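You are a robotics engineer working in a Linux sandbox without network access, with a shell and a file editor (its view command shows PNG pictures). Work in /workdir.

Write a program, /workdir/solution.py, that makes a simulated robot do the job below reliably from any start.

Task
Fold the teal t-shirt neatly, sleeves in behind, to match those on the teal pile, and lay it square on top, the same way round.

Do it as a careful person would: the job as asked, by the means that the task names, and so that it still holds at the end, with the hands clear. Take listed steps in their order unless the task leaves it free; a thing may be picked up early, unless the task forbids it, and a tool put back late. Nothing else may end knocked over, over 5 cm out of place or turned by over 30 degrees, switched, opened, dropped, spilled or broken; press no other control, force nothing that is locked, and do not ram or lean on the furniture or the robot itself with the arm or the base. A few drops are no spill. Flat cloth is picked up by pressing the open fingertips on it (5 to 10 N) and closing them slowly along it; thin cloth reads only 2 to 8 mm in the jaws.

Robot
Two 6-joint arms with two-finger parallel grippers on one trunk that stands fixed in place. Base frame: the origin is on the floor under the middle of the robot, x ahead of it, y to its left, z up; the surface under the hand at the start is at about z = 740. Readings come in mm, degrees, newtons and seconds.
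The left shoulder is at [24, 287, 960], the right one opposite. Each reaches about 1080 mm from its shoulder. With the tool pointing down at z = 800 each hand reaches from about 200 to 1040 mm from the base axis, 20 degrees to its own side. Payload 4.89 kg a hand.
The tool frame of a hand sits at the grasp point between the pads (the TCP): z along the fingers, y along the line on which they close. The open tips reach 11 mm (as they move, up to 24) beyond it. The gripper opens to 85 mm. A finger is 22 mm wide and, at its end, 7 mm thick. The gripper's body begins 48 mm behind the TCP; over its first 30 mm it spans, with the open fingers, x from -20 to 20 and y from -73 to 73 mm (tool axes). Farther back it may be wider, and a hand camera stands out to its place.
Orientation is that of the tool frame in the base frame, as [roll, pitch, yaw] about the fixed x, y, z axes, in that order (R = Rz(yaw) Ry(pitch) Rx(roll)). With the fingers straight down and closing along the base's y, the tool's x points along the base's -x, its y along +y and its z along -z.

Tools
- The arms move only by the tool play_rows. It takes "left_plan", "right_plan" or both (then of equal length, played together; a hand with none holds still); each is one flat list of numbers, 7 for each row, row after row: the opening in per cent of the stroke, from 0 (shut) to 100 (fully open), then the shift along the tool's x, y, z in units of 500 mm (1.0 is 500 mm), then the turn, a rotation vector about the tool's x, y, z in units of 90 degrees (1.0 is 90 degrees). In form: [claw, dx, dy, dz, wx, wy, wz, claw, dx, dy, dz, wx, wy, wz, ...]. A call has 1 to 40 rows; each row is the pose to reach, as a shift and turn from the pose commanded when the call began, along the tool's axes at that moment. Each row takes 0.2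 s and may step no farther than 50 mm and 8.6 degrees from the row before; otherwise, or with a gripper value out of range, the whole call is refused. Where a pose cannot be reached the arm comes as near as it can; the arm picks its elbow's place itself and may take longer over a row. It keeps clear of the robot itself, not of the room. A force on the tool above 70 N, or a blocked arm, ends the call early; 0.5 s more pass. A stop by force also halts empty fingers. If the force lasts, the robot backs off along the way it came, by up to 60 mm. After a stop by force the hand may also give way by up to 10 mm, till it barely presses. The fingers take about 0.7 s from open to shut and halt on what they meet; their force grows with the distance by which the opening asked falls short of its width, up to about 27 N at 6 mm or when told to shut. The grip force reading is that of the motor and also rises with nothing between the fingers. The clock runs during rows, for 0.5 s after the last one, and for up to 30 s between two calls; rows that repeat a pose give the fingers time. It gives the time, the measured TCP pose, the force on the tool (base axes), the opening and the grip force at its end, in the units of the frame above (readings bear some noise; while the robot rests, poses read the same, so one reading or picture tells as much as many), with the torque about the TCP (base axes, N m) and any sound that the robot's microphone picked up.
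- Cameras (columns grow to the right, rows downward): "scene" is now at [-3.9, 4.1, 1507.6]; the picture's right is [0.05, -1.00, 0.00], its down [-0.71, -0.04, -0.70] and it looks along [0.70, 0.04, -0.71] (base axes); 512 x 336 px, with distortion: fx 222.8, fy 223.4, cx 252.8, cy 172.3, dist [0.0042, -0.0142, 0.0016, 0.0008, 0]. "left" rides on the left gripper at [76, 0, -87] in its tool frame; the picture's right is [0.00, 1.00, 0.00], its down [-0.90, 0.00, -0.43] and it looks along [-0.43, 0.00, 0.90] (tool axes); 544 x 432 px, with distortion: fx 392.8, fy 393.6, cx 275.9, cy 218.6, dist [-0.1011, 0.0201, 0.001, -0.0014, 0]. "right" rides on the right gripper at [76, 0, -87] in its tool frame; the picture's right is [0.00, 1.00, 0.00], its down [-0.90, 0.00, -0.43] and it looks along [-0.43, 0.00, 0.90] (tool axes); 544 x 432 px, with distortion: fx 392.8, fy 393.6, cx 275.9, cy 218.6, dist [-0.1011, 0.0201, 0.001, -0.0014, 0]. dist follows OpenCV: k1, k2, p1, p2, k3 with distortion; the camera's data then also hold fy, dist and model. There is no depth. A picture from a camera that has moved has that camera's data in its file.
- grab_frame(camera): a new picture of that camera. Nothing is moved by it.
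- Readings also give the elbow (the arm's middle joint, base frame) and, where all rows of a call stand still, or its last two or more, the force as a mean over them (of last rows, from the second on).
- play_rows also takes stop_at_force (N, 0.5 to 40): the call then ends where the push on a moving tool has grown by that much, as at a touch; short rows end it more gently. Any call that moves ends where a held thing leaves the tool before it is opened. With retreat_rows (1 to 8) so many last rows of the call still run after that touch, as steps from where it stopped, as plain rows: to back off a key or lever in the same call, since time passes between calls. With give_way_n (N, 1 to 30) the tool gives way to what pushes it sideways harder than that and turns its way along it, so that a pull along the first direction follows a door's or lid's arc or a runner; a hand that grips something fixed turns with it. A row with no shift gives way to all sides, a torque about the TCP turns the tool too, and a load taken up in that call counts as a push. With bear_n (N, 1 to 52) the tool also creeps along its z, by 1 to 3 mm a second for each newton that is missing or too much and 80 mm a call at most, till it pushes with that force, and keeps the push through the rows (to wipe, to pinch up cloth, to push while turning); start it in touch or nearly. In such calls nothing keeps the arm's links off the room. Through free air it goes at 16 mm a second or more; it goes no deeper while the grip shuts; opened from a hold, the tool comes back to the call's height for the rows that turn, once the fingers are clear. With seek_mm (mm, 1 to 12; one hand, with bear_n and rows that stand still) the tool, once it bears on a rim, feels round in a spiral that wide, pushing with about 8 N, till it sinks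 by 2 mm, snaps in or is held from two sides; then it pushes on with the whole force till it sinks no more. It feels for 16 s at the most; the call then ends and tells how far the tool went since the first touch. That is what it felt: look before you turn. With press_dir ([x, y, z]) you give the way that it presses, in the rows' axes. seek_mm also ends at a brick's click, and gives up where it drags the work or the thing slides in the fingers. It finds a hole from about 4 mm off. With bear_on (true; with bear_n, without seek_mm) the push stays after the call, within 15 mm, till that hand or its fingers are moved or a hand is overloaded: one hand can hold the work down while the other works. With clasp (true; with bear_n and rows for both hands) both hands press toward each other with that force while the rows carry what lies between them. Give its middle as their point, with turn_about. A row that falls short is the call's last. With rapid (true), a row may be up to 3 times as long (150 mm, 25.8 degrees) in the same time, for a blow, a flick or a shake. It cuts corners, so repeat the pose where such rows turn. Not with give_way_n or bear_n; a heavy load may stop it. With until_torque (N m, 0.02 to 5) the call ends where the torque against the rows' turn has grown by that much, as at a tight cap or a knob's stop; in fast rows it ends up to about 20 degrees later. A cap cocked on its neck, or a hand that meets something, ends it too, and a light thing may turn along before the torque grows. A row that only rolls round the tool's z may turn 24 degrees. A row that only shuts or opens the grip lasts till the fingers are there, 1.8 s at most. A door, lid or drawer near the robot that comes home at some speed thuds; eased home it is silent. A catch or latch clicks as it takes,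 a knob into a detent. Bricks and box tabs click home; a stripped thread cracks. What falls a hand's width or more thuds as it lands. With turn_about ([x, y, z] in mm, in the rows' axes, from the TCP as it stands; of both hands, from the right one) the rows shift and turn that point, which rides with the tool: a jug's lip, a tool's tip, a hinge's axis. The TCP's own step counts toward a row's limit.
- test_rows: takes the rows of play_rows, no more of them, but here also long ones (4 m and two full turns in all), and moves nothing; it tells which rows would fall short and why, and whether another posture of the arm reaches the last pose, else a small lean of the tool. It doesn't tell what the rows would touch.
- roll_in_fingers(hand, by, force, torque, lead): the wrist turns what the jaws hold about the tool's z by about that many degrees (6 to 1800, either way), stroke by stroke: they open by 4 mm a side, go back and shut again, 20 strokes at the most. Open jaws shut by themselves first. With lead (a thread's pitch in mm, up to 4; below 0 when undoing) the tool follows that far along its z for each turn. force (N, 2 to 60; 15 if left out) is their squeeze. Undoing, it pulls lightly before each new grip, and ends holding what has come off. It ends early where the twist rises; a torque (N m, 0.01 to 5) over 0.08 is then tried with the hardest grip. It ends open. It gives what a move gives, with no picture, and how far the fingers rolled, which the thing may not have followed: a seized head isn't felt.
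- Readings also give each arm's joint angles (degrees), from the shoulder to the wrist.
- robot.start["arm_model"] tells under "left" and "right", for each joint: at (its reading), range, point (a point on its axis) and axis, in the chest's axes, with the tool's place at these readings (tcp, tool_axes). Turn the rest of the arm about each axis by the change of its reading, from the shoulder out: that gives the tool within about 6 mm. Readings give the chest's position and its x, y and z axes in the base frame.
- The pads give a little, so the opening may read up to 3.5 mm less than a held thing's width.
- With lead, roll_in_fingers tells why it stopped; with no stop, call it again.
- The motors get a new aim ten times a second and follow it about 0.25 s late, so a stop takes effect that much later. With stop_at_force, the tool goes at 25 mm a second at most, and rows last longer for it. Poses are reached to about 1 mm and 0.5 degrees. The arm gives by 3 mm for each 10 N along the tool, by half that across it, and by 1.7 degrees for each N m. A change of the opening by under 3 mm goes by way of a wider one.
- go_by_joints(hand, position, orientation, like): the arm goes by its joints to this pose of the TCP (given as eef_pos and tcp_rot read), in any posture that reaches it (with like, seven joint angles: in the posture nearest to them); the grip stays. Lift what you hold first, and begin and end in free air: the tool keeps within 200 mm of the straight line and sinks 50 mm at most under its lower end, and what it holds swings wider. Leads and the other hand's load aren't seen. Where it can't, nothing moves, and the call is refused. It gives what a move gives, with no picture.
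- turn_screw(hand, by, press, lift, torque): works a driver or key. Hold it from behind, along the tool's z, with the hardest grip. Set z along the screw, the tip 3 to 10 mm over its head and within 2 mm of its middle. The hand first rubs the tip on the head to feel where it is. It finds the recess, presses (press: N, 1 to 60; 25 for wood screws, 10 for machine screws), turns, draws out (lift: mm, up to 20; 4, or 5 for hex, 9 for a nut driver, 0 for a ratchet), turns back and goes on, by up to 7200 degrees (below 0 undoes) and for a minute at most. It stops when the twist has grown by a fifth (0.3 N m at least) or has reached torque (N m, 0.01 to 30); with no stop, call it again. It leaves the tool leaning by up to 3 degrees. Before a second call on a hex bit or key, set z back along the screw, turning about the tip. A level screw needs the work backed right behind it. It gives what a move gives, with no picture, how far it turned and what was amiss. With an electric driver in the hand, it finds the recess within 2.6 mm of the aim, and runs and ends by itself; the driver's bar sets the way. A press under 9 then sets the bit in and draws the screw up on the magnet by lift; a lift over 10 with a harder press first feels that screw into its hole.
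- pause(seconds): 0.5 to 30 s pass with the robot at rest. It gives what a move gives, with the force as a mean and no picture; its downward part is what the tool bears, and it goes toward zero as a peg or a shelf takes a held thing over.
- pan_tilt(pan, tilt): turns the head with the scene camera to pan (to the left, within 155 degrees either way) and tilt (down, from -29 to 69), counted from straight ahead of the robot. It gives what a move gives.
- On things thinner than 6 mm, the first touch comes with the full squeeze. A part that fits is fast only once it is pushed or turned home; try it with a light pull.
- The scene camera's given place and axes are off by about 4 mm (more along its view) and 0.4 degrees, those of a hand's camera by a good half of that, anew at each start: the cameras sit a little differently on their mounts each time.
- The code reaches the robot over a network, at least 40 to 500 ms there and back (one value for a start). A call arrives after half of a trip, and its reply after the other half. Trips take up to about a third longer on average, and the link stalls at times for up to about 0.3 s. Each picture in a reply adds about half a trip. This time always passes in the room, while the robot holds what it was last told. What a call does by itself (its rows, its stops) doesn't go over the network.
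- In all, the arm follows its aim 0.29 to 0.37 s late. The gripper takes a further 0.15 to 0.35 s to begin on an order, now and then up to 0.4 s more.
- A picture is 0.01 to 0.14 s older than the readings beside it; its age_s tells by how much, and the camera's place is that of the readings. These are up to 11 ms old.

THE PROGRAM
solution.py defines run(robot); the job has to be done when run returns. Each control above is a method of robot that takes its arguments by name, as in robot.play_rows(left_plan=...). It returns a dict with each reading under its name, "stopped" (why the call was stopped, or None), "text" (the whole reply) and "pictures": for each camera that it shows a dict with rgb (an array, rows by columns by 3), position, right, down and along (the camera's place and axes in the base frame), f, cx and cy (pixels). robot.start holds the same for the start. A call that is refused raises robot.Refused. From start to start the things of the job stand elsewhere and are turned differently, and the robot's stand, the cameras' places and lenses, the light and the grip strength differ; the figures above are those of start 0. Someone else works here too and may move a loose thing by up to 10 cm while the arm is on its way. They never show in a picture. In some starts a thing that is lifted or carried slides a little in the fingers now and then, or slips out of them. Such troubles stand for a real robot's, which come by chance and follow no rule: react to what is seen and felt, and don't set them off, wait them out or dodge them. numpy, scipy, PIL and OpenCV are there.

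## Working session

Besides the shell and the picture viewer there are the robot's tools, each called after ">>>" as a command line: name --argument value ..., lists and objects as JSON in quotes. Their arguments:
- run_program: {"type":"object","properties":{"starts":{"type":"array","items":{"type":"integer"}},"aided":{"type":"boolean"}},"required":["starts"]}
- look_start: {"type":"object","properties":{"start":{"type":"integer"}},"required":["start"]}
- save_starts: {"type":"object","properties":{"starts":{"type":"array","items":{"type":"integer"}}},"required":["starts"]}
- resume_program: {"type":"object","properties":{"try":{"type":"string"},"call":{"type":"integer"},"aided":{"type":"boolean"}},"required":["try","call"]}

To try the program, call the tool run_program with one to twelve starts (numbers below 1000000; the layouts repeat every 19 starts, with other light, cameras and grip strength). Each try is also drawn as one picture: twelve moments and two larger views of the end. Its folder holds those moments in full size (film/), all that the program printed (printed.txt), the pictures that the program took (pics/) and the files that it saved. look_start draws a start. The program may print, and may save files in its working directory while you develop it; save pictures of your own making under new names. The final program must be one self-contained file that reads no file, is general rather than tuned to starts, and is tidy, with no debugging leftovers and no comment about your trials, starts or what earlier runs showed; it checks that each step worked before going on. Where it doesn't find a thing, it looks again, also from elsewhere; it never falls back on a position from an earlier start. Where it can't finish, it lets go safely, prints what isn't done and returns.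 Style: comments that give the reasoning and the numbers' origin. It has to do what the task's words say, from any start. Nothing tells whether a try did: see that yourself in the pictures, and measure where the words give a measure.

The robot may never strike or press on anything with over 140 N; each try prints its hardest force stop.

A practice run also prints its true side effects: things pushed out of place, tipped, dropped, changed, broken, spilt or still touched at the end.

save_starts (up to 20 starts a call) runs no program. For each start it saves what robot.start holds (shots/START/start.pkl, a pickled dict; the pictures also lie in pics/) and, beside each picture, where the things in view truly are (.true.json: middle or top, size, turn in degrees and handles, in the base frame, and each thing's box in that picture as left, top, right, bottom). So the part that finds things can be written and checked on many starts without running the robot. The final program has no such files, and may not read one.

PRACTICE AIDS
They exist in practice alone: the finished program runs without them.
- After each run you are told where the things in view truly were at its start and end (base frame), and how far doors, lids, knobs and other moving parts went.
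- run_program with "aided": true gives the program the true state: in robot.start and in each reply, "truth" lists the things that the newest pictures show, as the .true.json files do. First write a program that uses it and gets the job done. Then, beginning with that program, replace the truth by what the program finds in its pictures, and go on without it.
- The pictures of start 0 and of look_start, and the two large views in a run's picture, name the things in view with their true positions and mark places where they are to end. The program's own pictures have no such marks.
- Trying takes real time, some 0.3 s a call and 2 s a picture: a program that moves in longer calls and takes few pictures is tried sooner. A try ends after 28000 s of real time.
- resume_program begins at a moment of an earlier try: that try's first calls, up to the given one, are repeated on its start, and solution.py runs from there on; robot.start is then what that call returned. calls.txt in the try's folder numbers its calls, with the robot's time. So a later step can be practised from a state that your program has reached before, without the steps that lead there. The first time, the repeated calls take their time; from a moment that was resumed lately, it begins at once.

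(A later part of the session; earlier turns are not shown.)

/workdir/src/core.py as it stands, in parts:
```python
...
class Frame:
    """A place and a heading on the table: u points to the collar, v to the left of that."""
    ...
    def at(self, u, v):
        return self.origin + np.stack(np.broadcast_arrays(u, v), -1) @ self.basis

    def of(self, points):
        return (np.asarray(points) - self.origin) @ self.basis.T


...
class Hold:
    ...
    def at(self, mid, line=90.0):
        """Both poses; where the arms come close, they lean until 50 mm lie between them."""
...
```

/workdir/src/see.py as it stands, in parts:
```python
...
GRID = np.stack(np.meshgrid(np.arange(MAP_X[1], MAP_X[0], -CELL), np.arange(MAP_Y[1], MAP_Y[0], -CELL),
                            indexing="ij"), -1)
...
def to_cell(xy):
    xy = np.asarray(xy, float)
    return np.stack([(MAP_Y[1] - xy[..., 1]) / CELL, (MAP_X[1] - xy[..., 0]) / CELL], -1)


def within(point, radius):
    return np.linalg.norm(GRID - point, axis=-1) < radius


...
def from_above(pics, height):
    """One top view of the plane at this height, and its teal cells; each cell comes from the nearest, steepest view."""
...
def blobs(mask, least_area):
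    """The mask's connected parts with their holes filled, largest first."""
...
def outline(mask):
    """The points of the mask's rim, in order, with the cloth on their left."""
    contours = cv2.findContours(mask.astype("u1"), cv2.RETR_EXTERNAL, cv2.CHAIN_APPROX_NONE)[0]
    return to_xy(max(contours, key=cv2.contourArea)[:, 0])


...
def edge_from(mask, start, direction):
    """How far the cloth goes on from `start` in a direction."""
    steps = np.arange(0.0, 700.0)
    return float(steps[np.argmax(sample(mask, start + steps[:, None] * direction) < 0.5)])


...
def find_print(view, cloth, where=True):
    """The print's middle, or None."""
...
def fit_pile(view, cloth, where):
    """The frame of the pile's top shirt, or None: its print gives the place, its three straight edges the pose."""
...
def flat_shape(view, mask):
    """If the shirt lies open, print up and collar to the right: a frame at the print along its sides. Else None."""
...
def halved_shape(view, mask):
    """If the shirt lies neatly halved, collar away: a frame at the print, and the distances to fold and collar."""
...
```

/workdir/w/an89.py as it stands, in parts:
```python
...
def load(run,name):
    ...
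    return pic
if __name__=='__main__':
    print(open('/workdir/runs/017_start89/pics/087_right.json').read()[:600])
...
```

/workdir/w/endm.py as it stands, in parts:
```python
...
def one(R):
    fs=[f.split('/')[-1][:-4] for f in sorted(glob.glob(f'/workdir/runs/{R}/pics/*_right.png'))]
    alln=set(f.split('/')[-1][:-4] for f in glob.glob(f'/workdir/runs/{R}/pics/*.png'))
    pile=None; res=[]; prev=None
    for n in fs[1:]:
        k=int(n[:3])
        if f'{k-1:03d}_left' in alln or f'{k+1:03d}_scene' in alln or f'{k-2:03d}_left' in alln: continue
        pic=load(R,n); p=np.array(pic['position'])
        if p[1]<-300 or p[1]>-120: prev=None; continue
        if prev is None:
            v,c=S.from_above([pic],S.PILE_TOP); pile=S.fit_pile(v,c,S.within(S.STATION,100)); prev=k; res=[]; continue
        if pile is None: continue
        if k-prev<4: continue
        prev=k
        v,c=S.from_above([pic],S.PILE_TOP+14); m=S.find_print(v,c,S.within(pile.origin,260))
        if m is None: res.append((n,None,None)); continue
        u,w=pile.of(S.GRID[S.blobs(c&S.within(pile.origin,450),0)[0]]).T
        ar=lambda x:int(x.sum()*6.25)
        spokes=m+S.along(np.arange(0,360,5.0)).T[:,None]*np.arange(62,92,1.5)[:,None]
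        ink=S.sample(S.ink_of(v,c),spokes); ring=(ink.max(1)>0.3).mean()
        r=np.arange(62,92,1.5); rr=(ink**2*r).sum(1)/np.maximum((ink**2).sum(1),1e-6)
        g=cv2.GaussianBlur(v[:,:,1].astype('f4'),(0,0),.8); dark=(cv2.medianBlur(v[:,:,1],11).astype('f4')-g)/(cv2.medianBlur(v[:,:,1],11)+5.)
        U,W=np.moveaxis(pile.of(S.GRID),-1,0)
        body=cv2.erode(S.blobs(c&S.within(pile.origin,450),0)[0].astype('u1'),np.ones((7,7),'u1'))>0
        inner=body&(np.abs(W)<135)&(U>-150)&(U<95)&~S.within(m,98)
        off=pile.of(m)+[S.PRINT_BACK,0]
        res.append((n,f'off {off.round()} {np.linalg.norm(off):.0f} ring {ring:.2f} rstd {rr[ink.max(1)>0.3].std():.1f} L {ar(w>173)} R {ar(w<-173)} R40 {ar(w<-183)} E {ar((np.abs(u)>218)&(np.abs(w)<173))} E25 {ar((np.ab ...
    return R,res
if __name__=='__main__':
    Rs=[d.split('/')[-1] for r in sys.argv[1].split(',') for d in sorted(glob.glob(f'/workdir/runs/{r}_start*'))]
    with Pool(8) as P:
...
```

View /workdir/w/a.png

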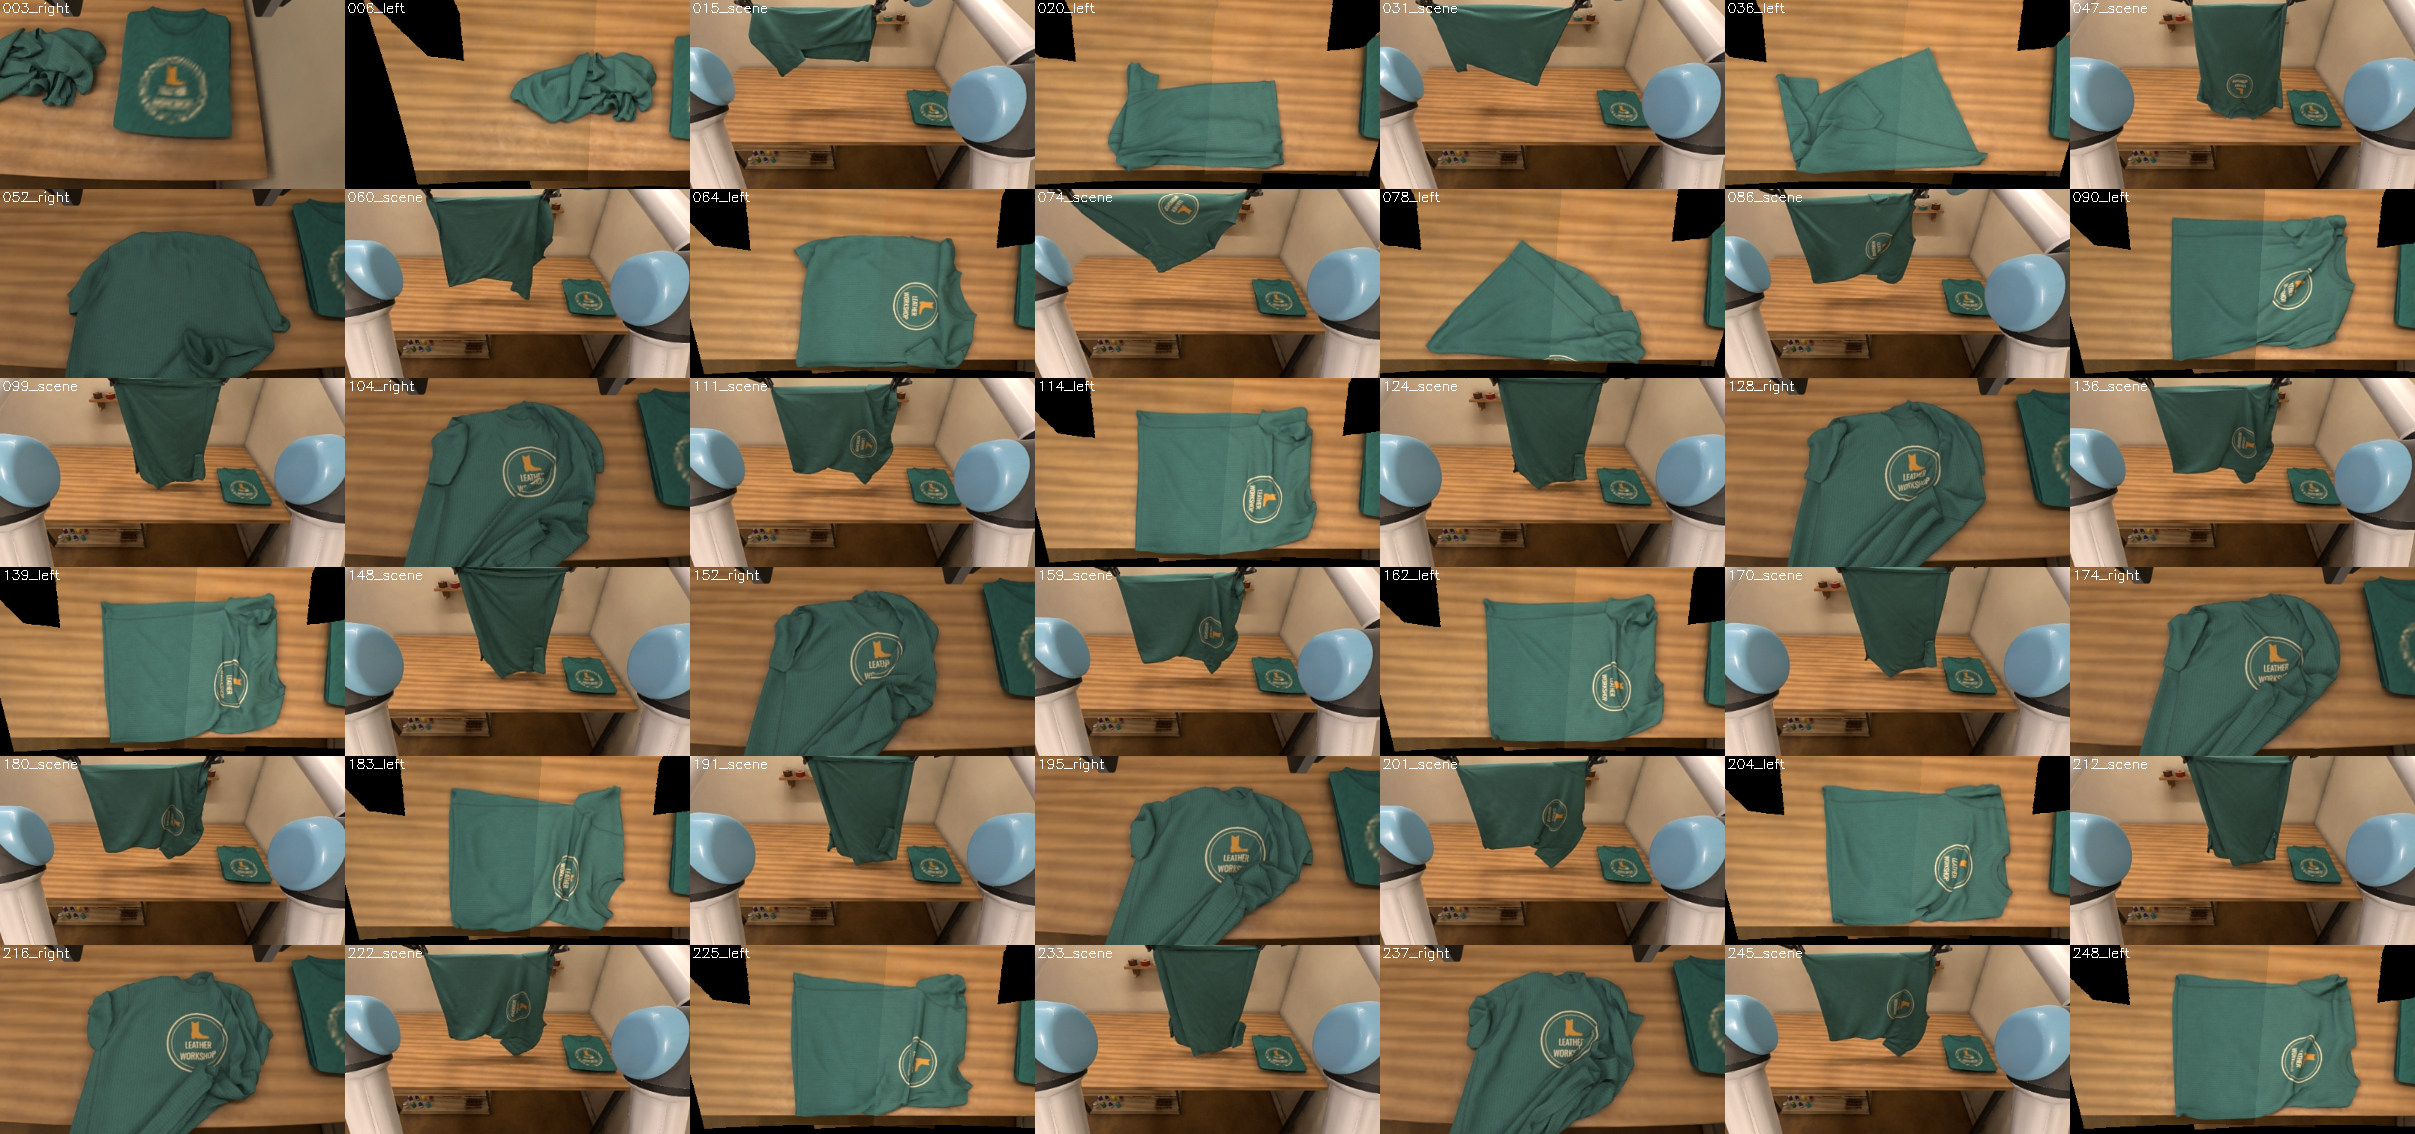

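```bash
cd /workdir; cat > w/stages.py <<'E'
import sys; sys.path.insert(0,'/workdir/w')
from an89 import *
from multiprocessing import Pool
import pickle
def crop(v,c,hx,hy):
    a=S.to_cell(np.array(c)+[hx,hy]).round().astype(int); h,w=int(2*hx/2.5),int(2*hy/2.5)
    p=np.pad(v,((200,200),(200,200),(0,0))); return np.ascontiguousarray(p[a[1]+200:a[1]+200+h,a[0]+200:a[0]+200+w,::-1])
def one(R):
    names=[f.split('/')[-1][:-4] for f in sorted(glob.glob(f'/workdir/runs/{R}/pics/*.png'))]
    out=[]; sh=None; wait=False; cur=None
    for i,n in enumerate(names):
        if i<3: continue
        if n.endswith('right') and not names[i-1].endswith('left') and i+1<len(names) and names[i+1].endswith('scene'):
            sh=S.from_above([load(R,n)],748)
        if n.endswith('left') and i+2<len(names) and names[i+2].endswith('scene'):
            v,c=S.from_above([load(R,m) for m in names[i:i+2]],750)
            c&=(S.GRID[...,0]>570)&(S.GRID[...,1]>-330)
            b=S.blobs(c,25000)
            if not b: continue
            if wait:
                m=S.find_print(v,b[0]); cur['half']=(v,b[0],m); cur['n']=n; out.append(cur); wait=False; continue
            f=S.flat_shape(v,b[0])
            if f: cur={'sh':sh,'flat':(v,b[0],f.origin,f.yaw)}; wait=True
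    return R,out
if __name__=='__main__':
    Rs=[d.split('/')[-1] for r in sys.argv[1].split(',') for d in sorted(glob.glob(f'/workdir/runs/{r}_start*'))]
    res=Pool(2).map(one,Rs); pickle.dump(res,open(f'/workdir/w/stages_{sys.argv[1]}.pkl','wb')); ims=[]
    for R,out in res:
        for o in out:
            a=crop(o['sh'][0],[800,140],200,200) if o['sh'] else np.zeros((160,160,3),'u1')
            if o['sh']:
                b=S.blobs(o['sh'][1]&(S.GRID[...,0]>570)&(S.GRID[...,1]>-330),25000); v=o['sh'][0].copy()
                for win,col in ((110,(0,0,255)),(90,(255,0,0))):
                    rim=S.outline(b[0]); rim=rim[rim[:,0]>rim[:,0].max()-win]; s=rim[np.argmax(rim@[0.7,1]-1e3*(rim[:,1]>233))]-[22,20]
                    cv2.circle(v,tuple(S.to_cell(s).astype(int).tolist()),3 if win==90 else 5,col,1)
                a=crop(v,[800,140],200,200)
            a=np.pad(a,((0,80),(0,0),(0,0)))
            b=crop(o['flat'][0],o['flat'][2]+[0,-20],300,260); c=crop(o['half'][0],(o['half'][2] if o['half'][2] is not None else np.array([720,220]))+[70,0],300,360)
            im=np.hstack([a,b,c]); im=cv2.convertScaleAbs(im,alpha=1.35); cv2.putText(im,R+' '+o['n'],(2,230),0,.45,(255,255,255),1); ims.append(im)
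    per=3
    while len(ims)%per: ims.append(ims[0]*0)
    cv2.imwrite('/workdir/w/a.png',np.vstack([np.hstack(ims[i:i+per]) for i in range(0,len(ims),per)]))
E
time python3 w/stages.py 021,017
```

```text
real	0m19.788s
user	0m23.398s
sys	0m1.550s
```

View /workdir/w/a.png

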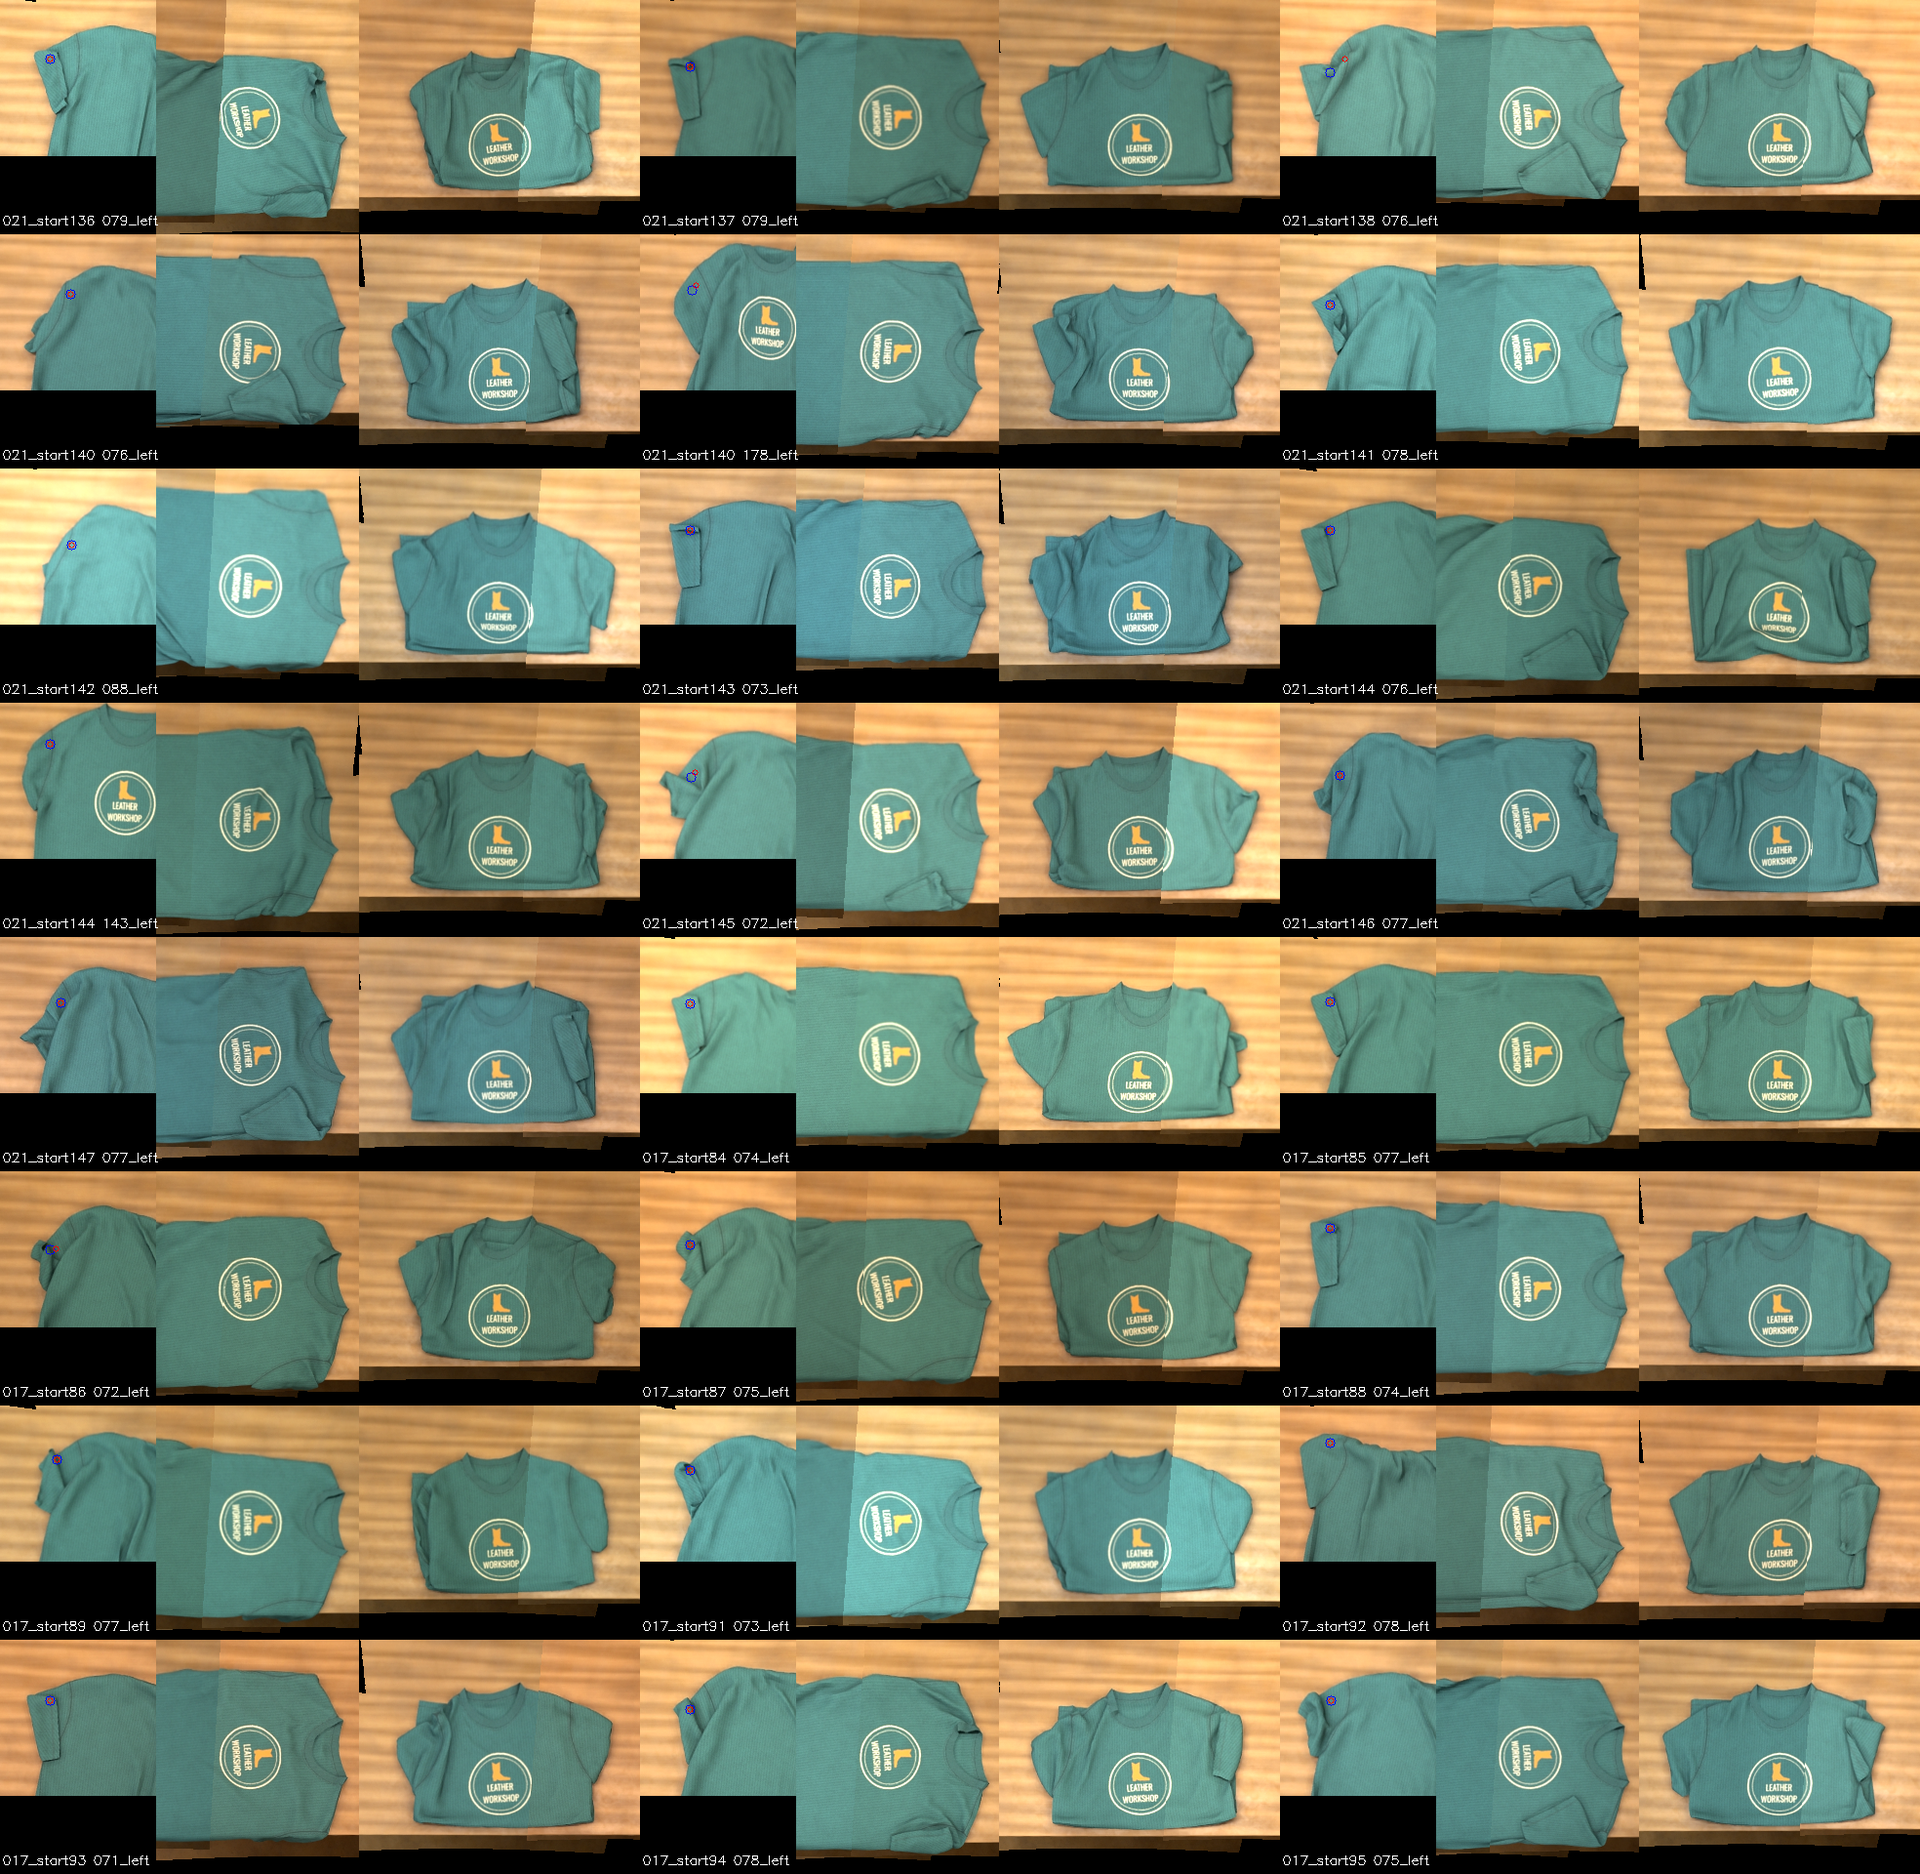

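```bash
cd /workdir; python3 w/stages.py 016,018; cat > w/endm2.py <<'E'
import sys; sys.path.insert(0,'/workdir/w')
from an89 import *
from multiprocessing import Pool
import pickle
def one(R):
    fs=[f.split('/')[-1][:-4] for f in sorted(glob.glob(f'/workdir/runs/{R}/pics/*_right.png'))]
    alln=set(f.split('/')[-1][:-4] for f in glob.glob(f'/workdir/runs/{R}/pics/*.png'))
    pile=None; res=[]; prev=None; half=None
    for n in fs[1:]:
        k=int(n[:3])
        if f'{k-1:03d}_left' in alln or f'{k-2:03d}_left' in alln:
            half=(f'{k-1:03d}_left' if f'{k-1:03d}_left' in alln else f'{k-2:03d}_left',n); continue
        if f'{k+1:03d}_scene' in alln: continue
        pic=load(R,n); p=np.array(pic['position'])
        if p[1]<-300 or p[1]>-120: prev=None; continue
        if prev is None:
            v,c=S.from_above([pic],S.PILE_TOP); pile=S.fit_pile(v,c,S.within(S.STATION,100)); prev=k; stage=0; continue
        if pile is None or k-prev<6: continue
        prev=k; stage+=1
        v,c=S.from_above([pic],S.PILE_TOP+14); m=S.find_print(v,c,S.within(pile.origin,260))
        h=S.from_above([load(R,x) for x in half],752) if stage==1 else None
        res.append((R,n,stage,pile.origin,pile.yaw,v,c,m,h))
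    return res
if __name__=='__main__':
    Rs=[d.split('/')[-1] for r in sys.argv[1].split(',') for d in sorted(glob.glob(f'/workdir/runs/{r}_start*'))]
    pickle.dump(sum(Pool(2).map(one,Rs),[]),open('/workdir/w/ends.pkl','wb'))
E
python3 w/endm2.py 021,017,016,018; cat > w/endm3.py <<'E'
import sys; sys.path.insert(0,'/workdir/w')
from an89 import *
import pickle
from scipy import ndimage
D=pickle.load(open('/workdir/w/ends.pkl','rb')); ims={1:[],2:[]}
for R,n,stage,o,yaw,v,c,m,h in D:
    pile=S.Frame(o,yaw); U,W=np.meshgrid(np.arange(230,-230,-2.5),np.arange(330 if stage==1 else 200,-220 if stage==1 else -200,-2.5),indexing='ij')
    P=S.to_cell(pile.at(U.ravel(),W.ravel()).reshape(*U.shape,2)).astype('f4'); im=cv2.remap(v,P[...,0],P[...,1],cv2.INTER_LINEAR)[:,:,::-1]
    im=np.ascontiguousarray(cv2.convertScaleAbs(im,alpha=125/im.mean())); cv2.putText(im,R[9:]+' '+n[:3],(2,12),0,.45,(255,255,255),1); ims[min(stage,2)].append(im)
    if m is None: print(R,n,stage,'no print'); continue
    body=S.blobs(c&S.within(o,450),0)[0]
    g=v[:,:,1].astype('f4'); ref=cv2.medianBlur(v[:,:,1],21).astype('f4'); dark=1-cv2.GaussianBlur(g,(0,0),1)/(ref+1)
    Uu,Ww=np.moveaxis(pile.of(S.GRID),-1,0); inner=(cv2.erode(body.astype('u1'),np.ones((9,9),'u1'))>0)&~S.within(m,98)
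    ar=lambda x:int(x.sum()*6.25)
    if stage==1:
        hv,hc=h; hb=S.blobs(hc&(S.GRID[...,0]>570)&(S.GRID[...,1]>-60),25000)[0]; sh=S.halved_shape(hv,hb)
        f2=S.Frame(m,yaw); a=np.percentile(f2.of(S.GRID[body])[:,1],97)
        b=np.percentile(sh[0].of(S.GRID[hb])[:,1],97) if sh else np.nan
        top=np.median([S.edge_from(body,f2.at(0,q),f2.basis[0]) for q in (150,170,190)])
        top0=np.median([S.edge_from(hb,sh[0].at(0,q),sh[0].basis[0]) for q in (150,170,190)]) if sh else np.nan
        print(R,n,'S1 left grown %.0f  leftshoulder drop %.0f'%(a-b,top0-top),'darkR',ar(inner&(dark>.15)&(Ww<-90)&(Uu>0)),'dark',ar(inner&(dark>.15)))
    else:
        print('                                                                          ',R[9:],n[:3],'S2 darkR',ar(inner&(dark>.15)&(Ww<-90)&(Uu>0)),ar(inner&(dark>.25)&(Ww<-90)&(Uu>0)),'all',ar(inner&(dark>.15)),ar(inner&(dark>.25)))
for s,per in ((1,9),(2,12)):
    L=ims[s]
    while len(L)%per: L.append(L[0]*0)
    cv2.imwrite(f'/workdir/w/s{s}.png',np.vstack([np.hstack(L[i:i+per]) for i in range(0,len(L),per)]))
E
python3 w/endm3.py | sed 's/^ \{60\}//'
```

```text
021_start136 103_right S1 left grown 4  leftshoulder drop 5 darkR 0 dark 2262
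               136 118 S2 darkR 0 0 all 3668 1843
021_start137 104_right S1 left grown -12  leftshoulder drop 15 darkR 0 dark 256
               137 114 S2 darkR 0 0 all 193 0
021_start138 100_right S1 left grown 23  leftshoulder drop 13 darkR 50 dark 1631
               138 110 S2 darkR 0 0 all 1756 943
021_start140 101_right S1 left grown -8  leftshoulder drop 10 darkR 956 dark 3512
               140 111 S2 darkR 1175 318 all 3043 637
               140 126 S2 darkR 1043 56 all 2693 87
021_start140 203_right S1 left grown 6  leftshoulder drop 14 darkR 193 dark 2443
               140 212 S2 darkR 56 0 all 1481 787
021_start141 110_right S1 left grown 12  leftshoulder drop 12 darkR 0 dark 181
               141 120 S2 darkR 25 0 all 1075 87
021_start142 112_right S1 left grown -16  leftshoulder drop 15 darkR 31 dark 812
               142 121 S2 darkR 0 0 all 1206 525
021_start143 096_right S1 left grown 4  leftshoulder drop 14 darkR 0 dark 618
               143 104 S2 darkR 0 0 all 1637 806
021_start144 166_right S1 left grown 11  leftshoulder drop 7 darkR 12 dark 1643
               144 182 S2 darkR 0 0 all 2237 1018
021_start145 096_right S1 left grown -3  leftshoulder drop 11 darkR 0 dark 206
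               145 111 S2 darkR 0 0 all 525 0
021_start146 101_right S1 left grown 28  leftshoulder drop 1 darkR 0 dark 437
               146 109 S2 darkR 0 0 all 1325 212
021_start147 109_right S1 left grown 7  leftshoulder drop 25 darkR 275 dark 5243
               147 126 S2 darkR 618 137 all 2743 393
017_start84 099_right S1 left grown -8  leftshoulder drop 22 darkR 218 dark 1531
               84 114 S2 darkR 0 0 all 1600 637
017_start85 102_right S1 left grown -5  leftshoulder drop 23 darkR 125 dark 1387
               85 112 S2 darkR 0 0 all 1087 500
017_start86 095_right S1 left grown -0  leftshoulder drop 6 darkR 12 dark 3218
               86 108 S2 darkR 0 0 all 2681 1700
017_start87 100_right S1 left grown -3  leftshoulder drop 1 darkR 0 dark 943
               87 110 S2 darkR 0 0 all 3081 1531
017_start88 098_right S1 left grown -3  leftshoulder drop 26 darkR 0 dark 425
               88 106 S2 darkR 0 0 all 693 81
017_start89 101_right S1 left grown -4  leftshoulder drop 7 darkR 0 dark 1737
               89 109 S2 darkR 356 37 all 1593 425
017_start91 100_right S1 left grown -18  leftshoulder drop 4 darkR 100 dark 2031
               91 108 S2 darkR 0 0 all 1962 1125
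017_start92 100_right S1 left grown -15  leftshoulder drop 17 darkR 0 dark 2312
               92 115 S2 darkR 12 0 all 2456 1256
017_start93 095_right S1 left grown 8  leftshoulder drop 21 darkR 0 dark 1387
               93 107 S2 darkR 0 0 all 343 0
017_start94 103_right S1 left grown 25  leftshoulder drop 8 darkR 0 dark 1581
               94 114 S2 darkR 0 0 all 1581 581
017_start95 098_right S1 left grown 11  leftshoulder drop 18 darkR 31 dark 950
               95 110 S2 darkR 0 0 all 1693 793
016_start72 099_right S1 left grown -14  leftshoulder drop 24 darkR 0 dark 375
               72 109 S2 darkR 0 0 all 50 0
016_start73 098_right S1 left grown -10  leftshoulder drop 20 darkR 0 dark 1768
               73 112 S2 darkR 0 0 all 1043 425
016_start74 162_right S1 left grown 15  leftshoulder drop 31 darkR 356 dark 2168
               74 175 S2 darkR 0 0 all 2268 1131
016_start75 102_right S1 left grown -3  leftshoulder drop 8 darkR 6 dark 3112
               75 116 S2 darkR 0 0 all 3018 1550
016_start76 097_right S1 left grown -4  leftshoulder drop 0 darkR 18 dark 2093
               76 107 S2 darkR 0 0 all 931 200
016_start77 100_right S1 left grown 25  leftshoulder drop 14 darkR 0 dark 650
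               77 115 S2 darkR 0 0 all 1356 350
016_start78 101_right S1 left grown 13  leftshoulder drop 12 darkR 75 dark 756
               78 111 S2 darkR 0 0 all 993 468
016_start79 098_right S1 left grown 22  leftshoulder drop 11 darkR 81 dark 1150
               79 113 S2 darkR 0 0 all 1662 425
016_start80 099_right S1 left grown -3  leftshoulder drop 4 darkR 0 dark 1712
               80 109 S2 darkR 0 0 all 1600 506
016_start81 097_right S1 left grown -18  leftshoulder drop 5 darkR 12 dark 1062
               81 110 S2 darkR 0 0 all 2550 693
016_start82 108_right S1 left grown 8  leftshoulder drop 12 darkR 0 dark 212
               82 118 S2 darkR 0 0 all 187 37
016_start83 100_right S1 left grown 21  leftshoulder drop -8 darkR 0 dark 318
               83 110 S2 darkR 0 0 all 1743 512
018_start103 107_right S1 left grown 5  leftshoulder drop 22 darkR 137 dark 2562
               103 115 S2 darkR 0 0 all 2925 1487
018_start104 108_right S1 left grown 29  leftshoulder drop 15 darkR 0 dark 1562
               104 118 S2 darkR 581 193 all 2112 718
018_start105 196_right S1 left grown -10  leftshoulder drop 17 darkR 43 dark 1050
               105 211 S2 darkR 0 0 all 1187 543
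018_start106 098_right S1 left grown 25  leftshoulder drop -1 darkR 0 dark 312
               106 108 S2 darkR 0 0 all 768 187
018_start107 098_right S1 left grown -9  leftshoulder drop 14 darkR 37 dark 968
               107 117 S2 darkR 0 0 all 262 0
018_start107 184_right S1 left grown 45  leftshoulder drop 7 darkR 0 dark 1137
               107 193 S2 darkR 0 0 all 1112 550
018_start108 099_right S1 left grown -6  leftshoulder drop 5 darkR 0 dark 1543
               108 107 S2 darkR 0 0 all 2862 1631
018_start109 100_right S1 left grown 37  leftshoulder drop 19 darkR 0 dark 456
               109 110 S2 darkR 0 0 all 1031 225
018_start110 134_right S1 left grown 2  leftshoulder drop 20 darkR 75 dark 1831
               110 145 S2 darkR 0 0 all 1625 1193
018_start111 099_right S1 left grown -5  leftshoulder drop -10 darkR 0 dark 162
               111 108 S2 darkR 0 0 all 1543 700
018_start112 104_right S1 left grown -1  leftshoulder drop 9 darkR 0 dark 150
               112 113 S2 darkR 0 0 all 1381 568
018_start113 258_right S1 left grown 10  leftshoulder drop 4 darkR 818 dark 4487
               113 266 S2 darkR 0 0 all 2062 487
```

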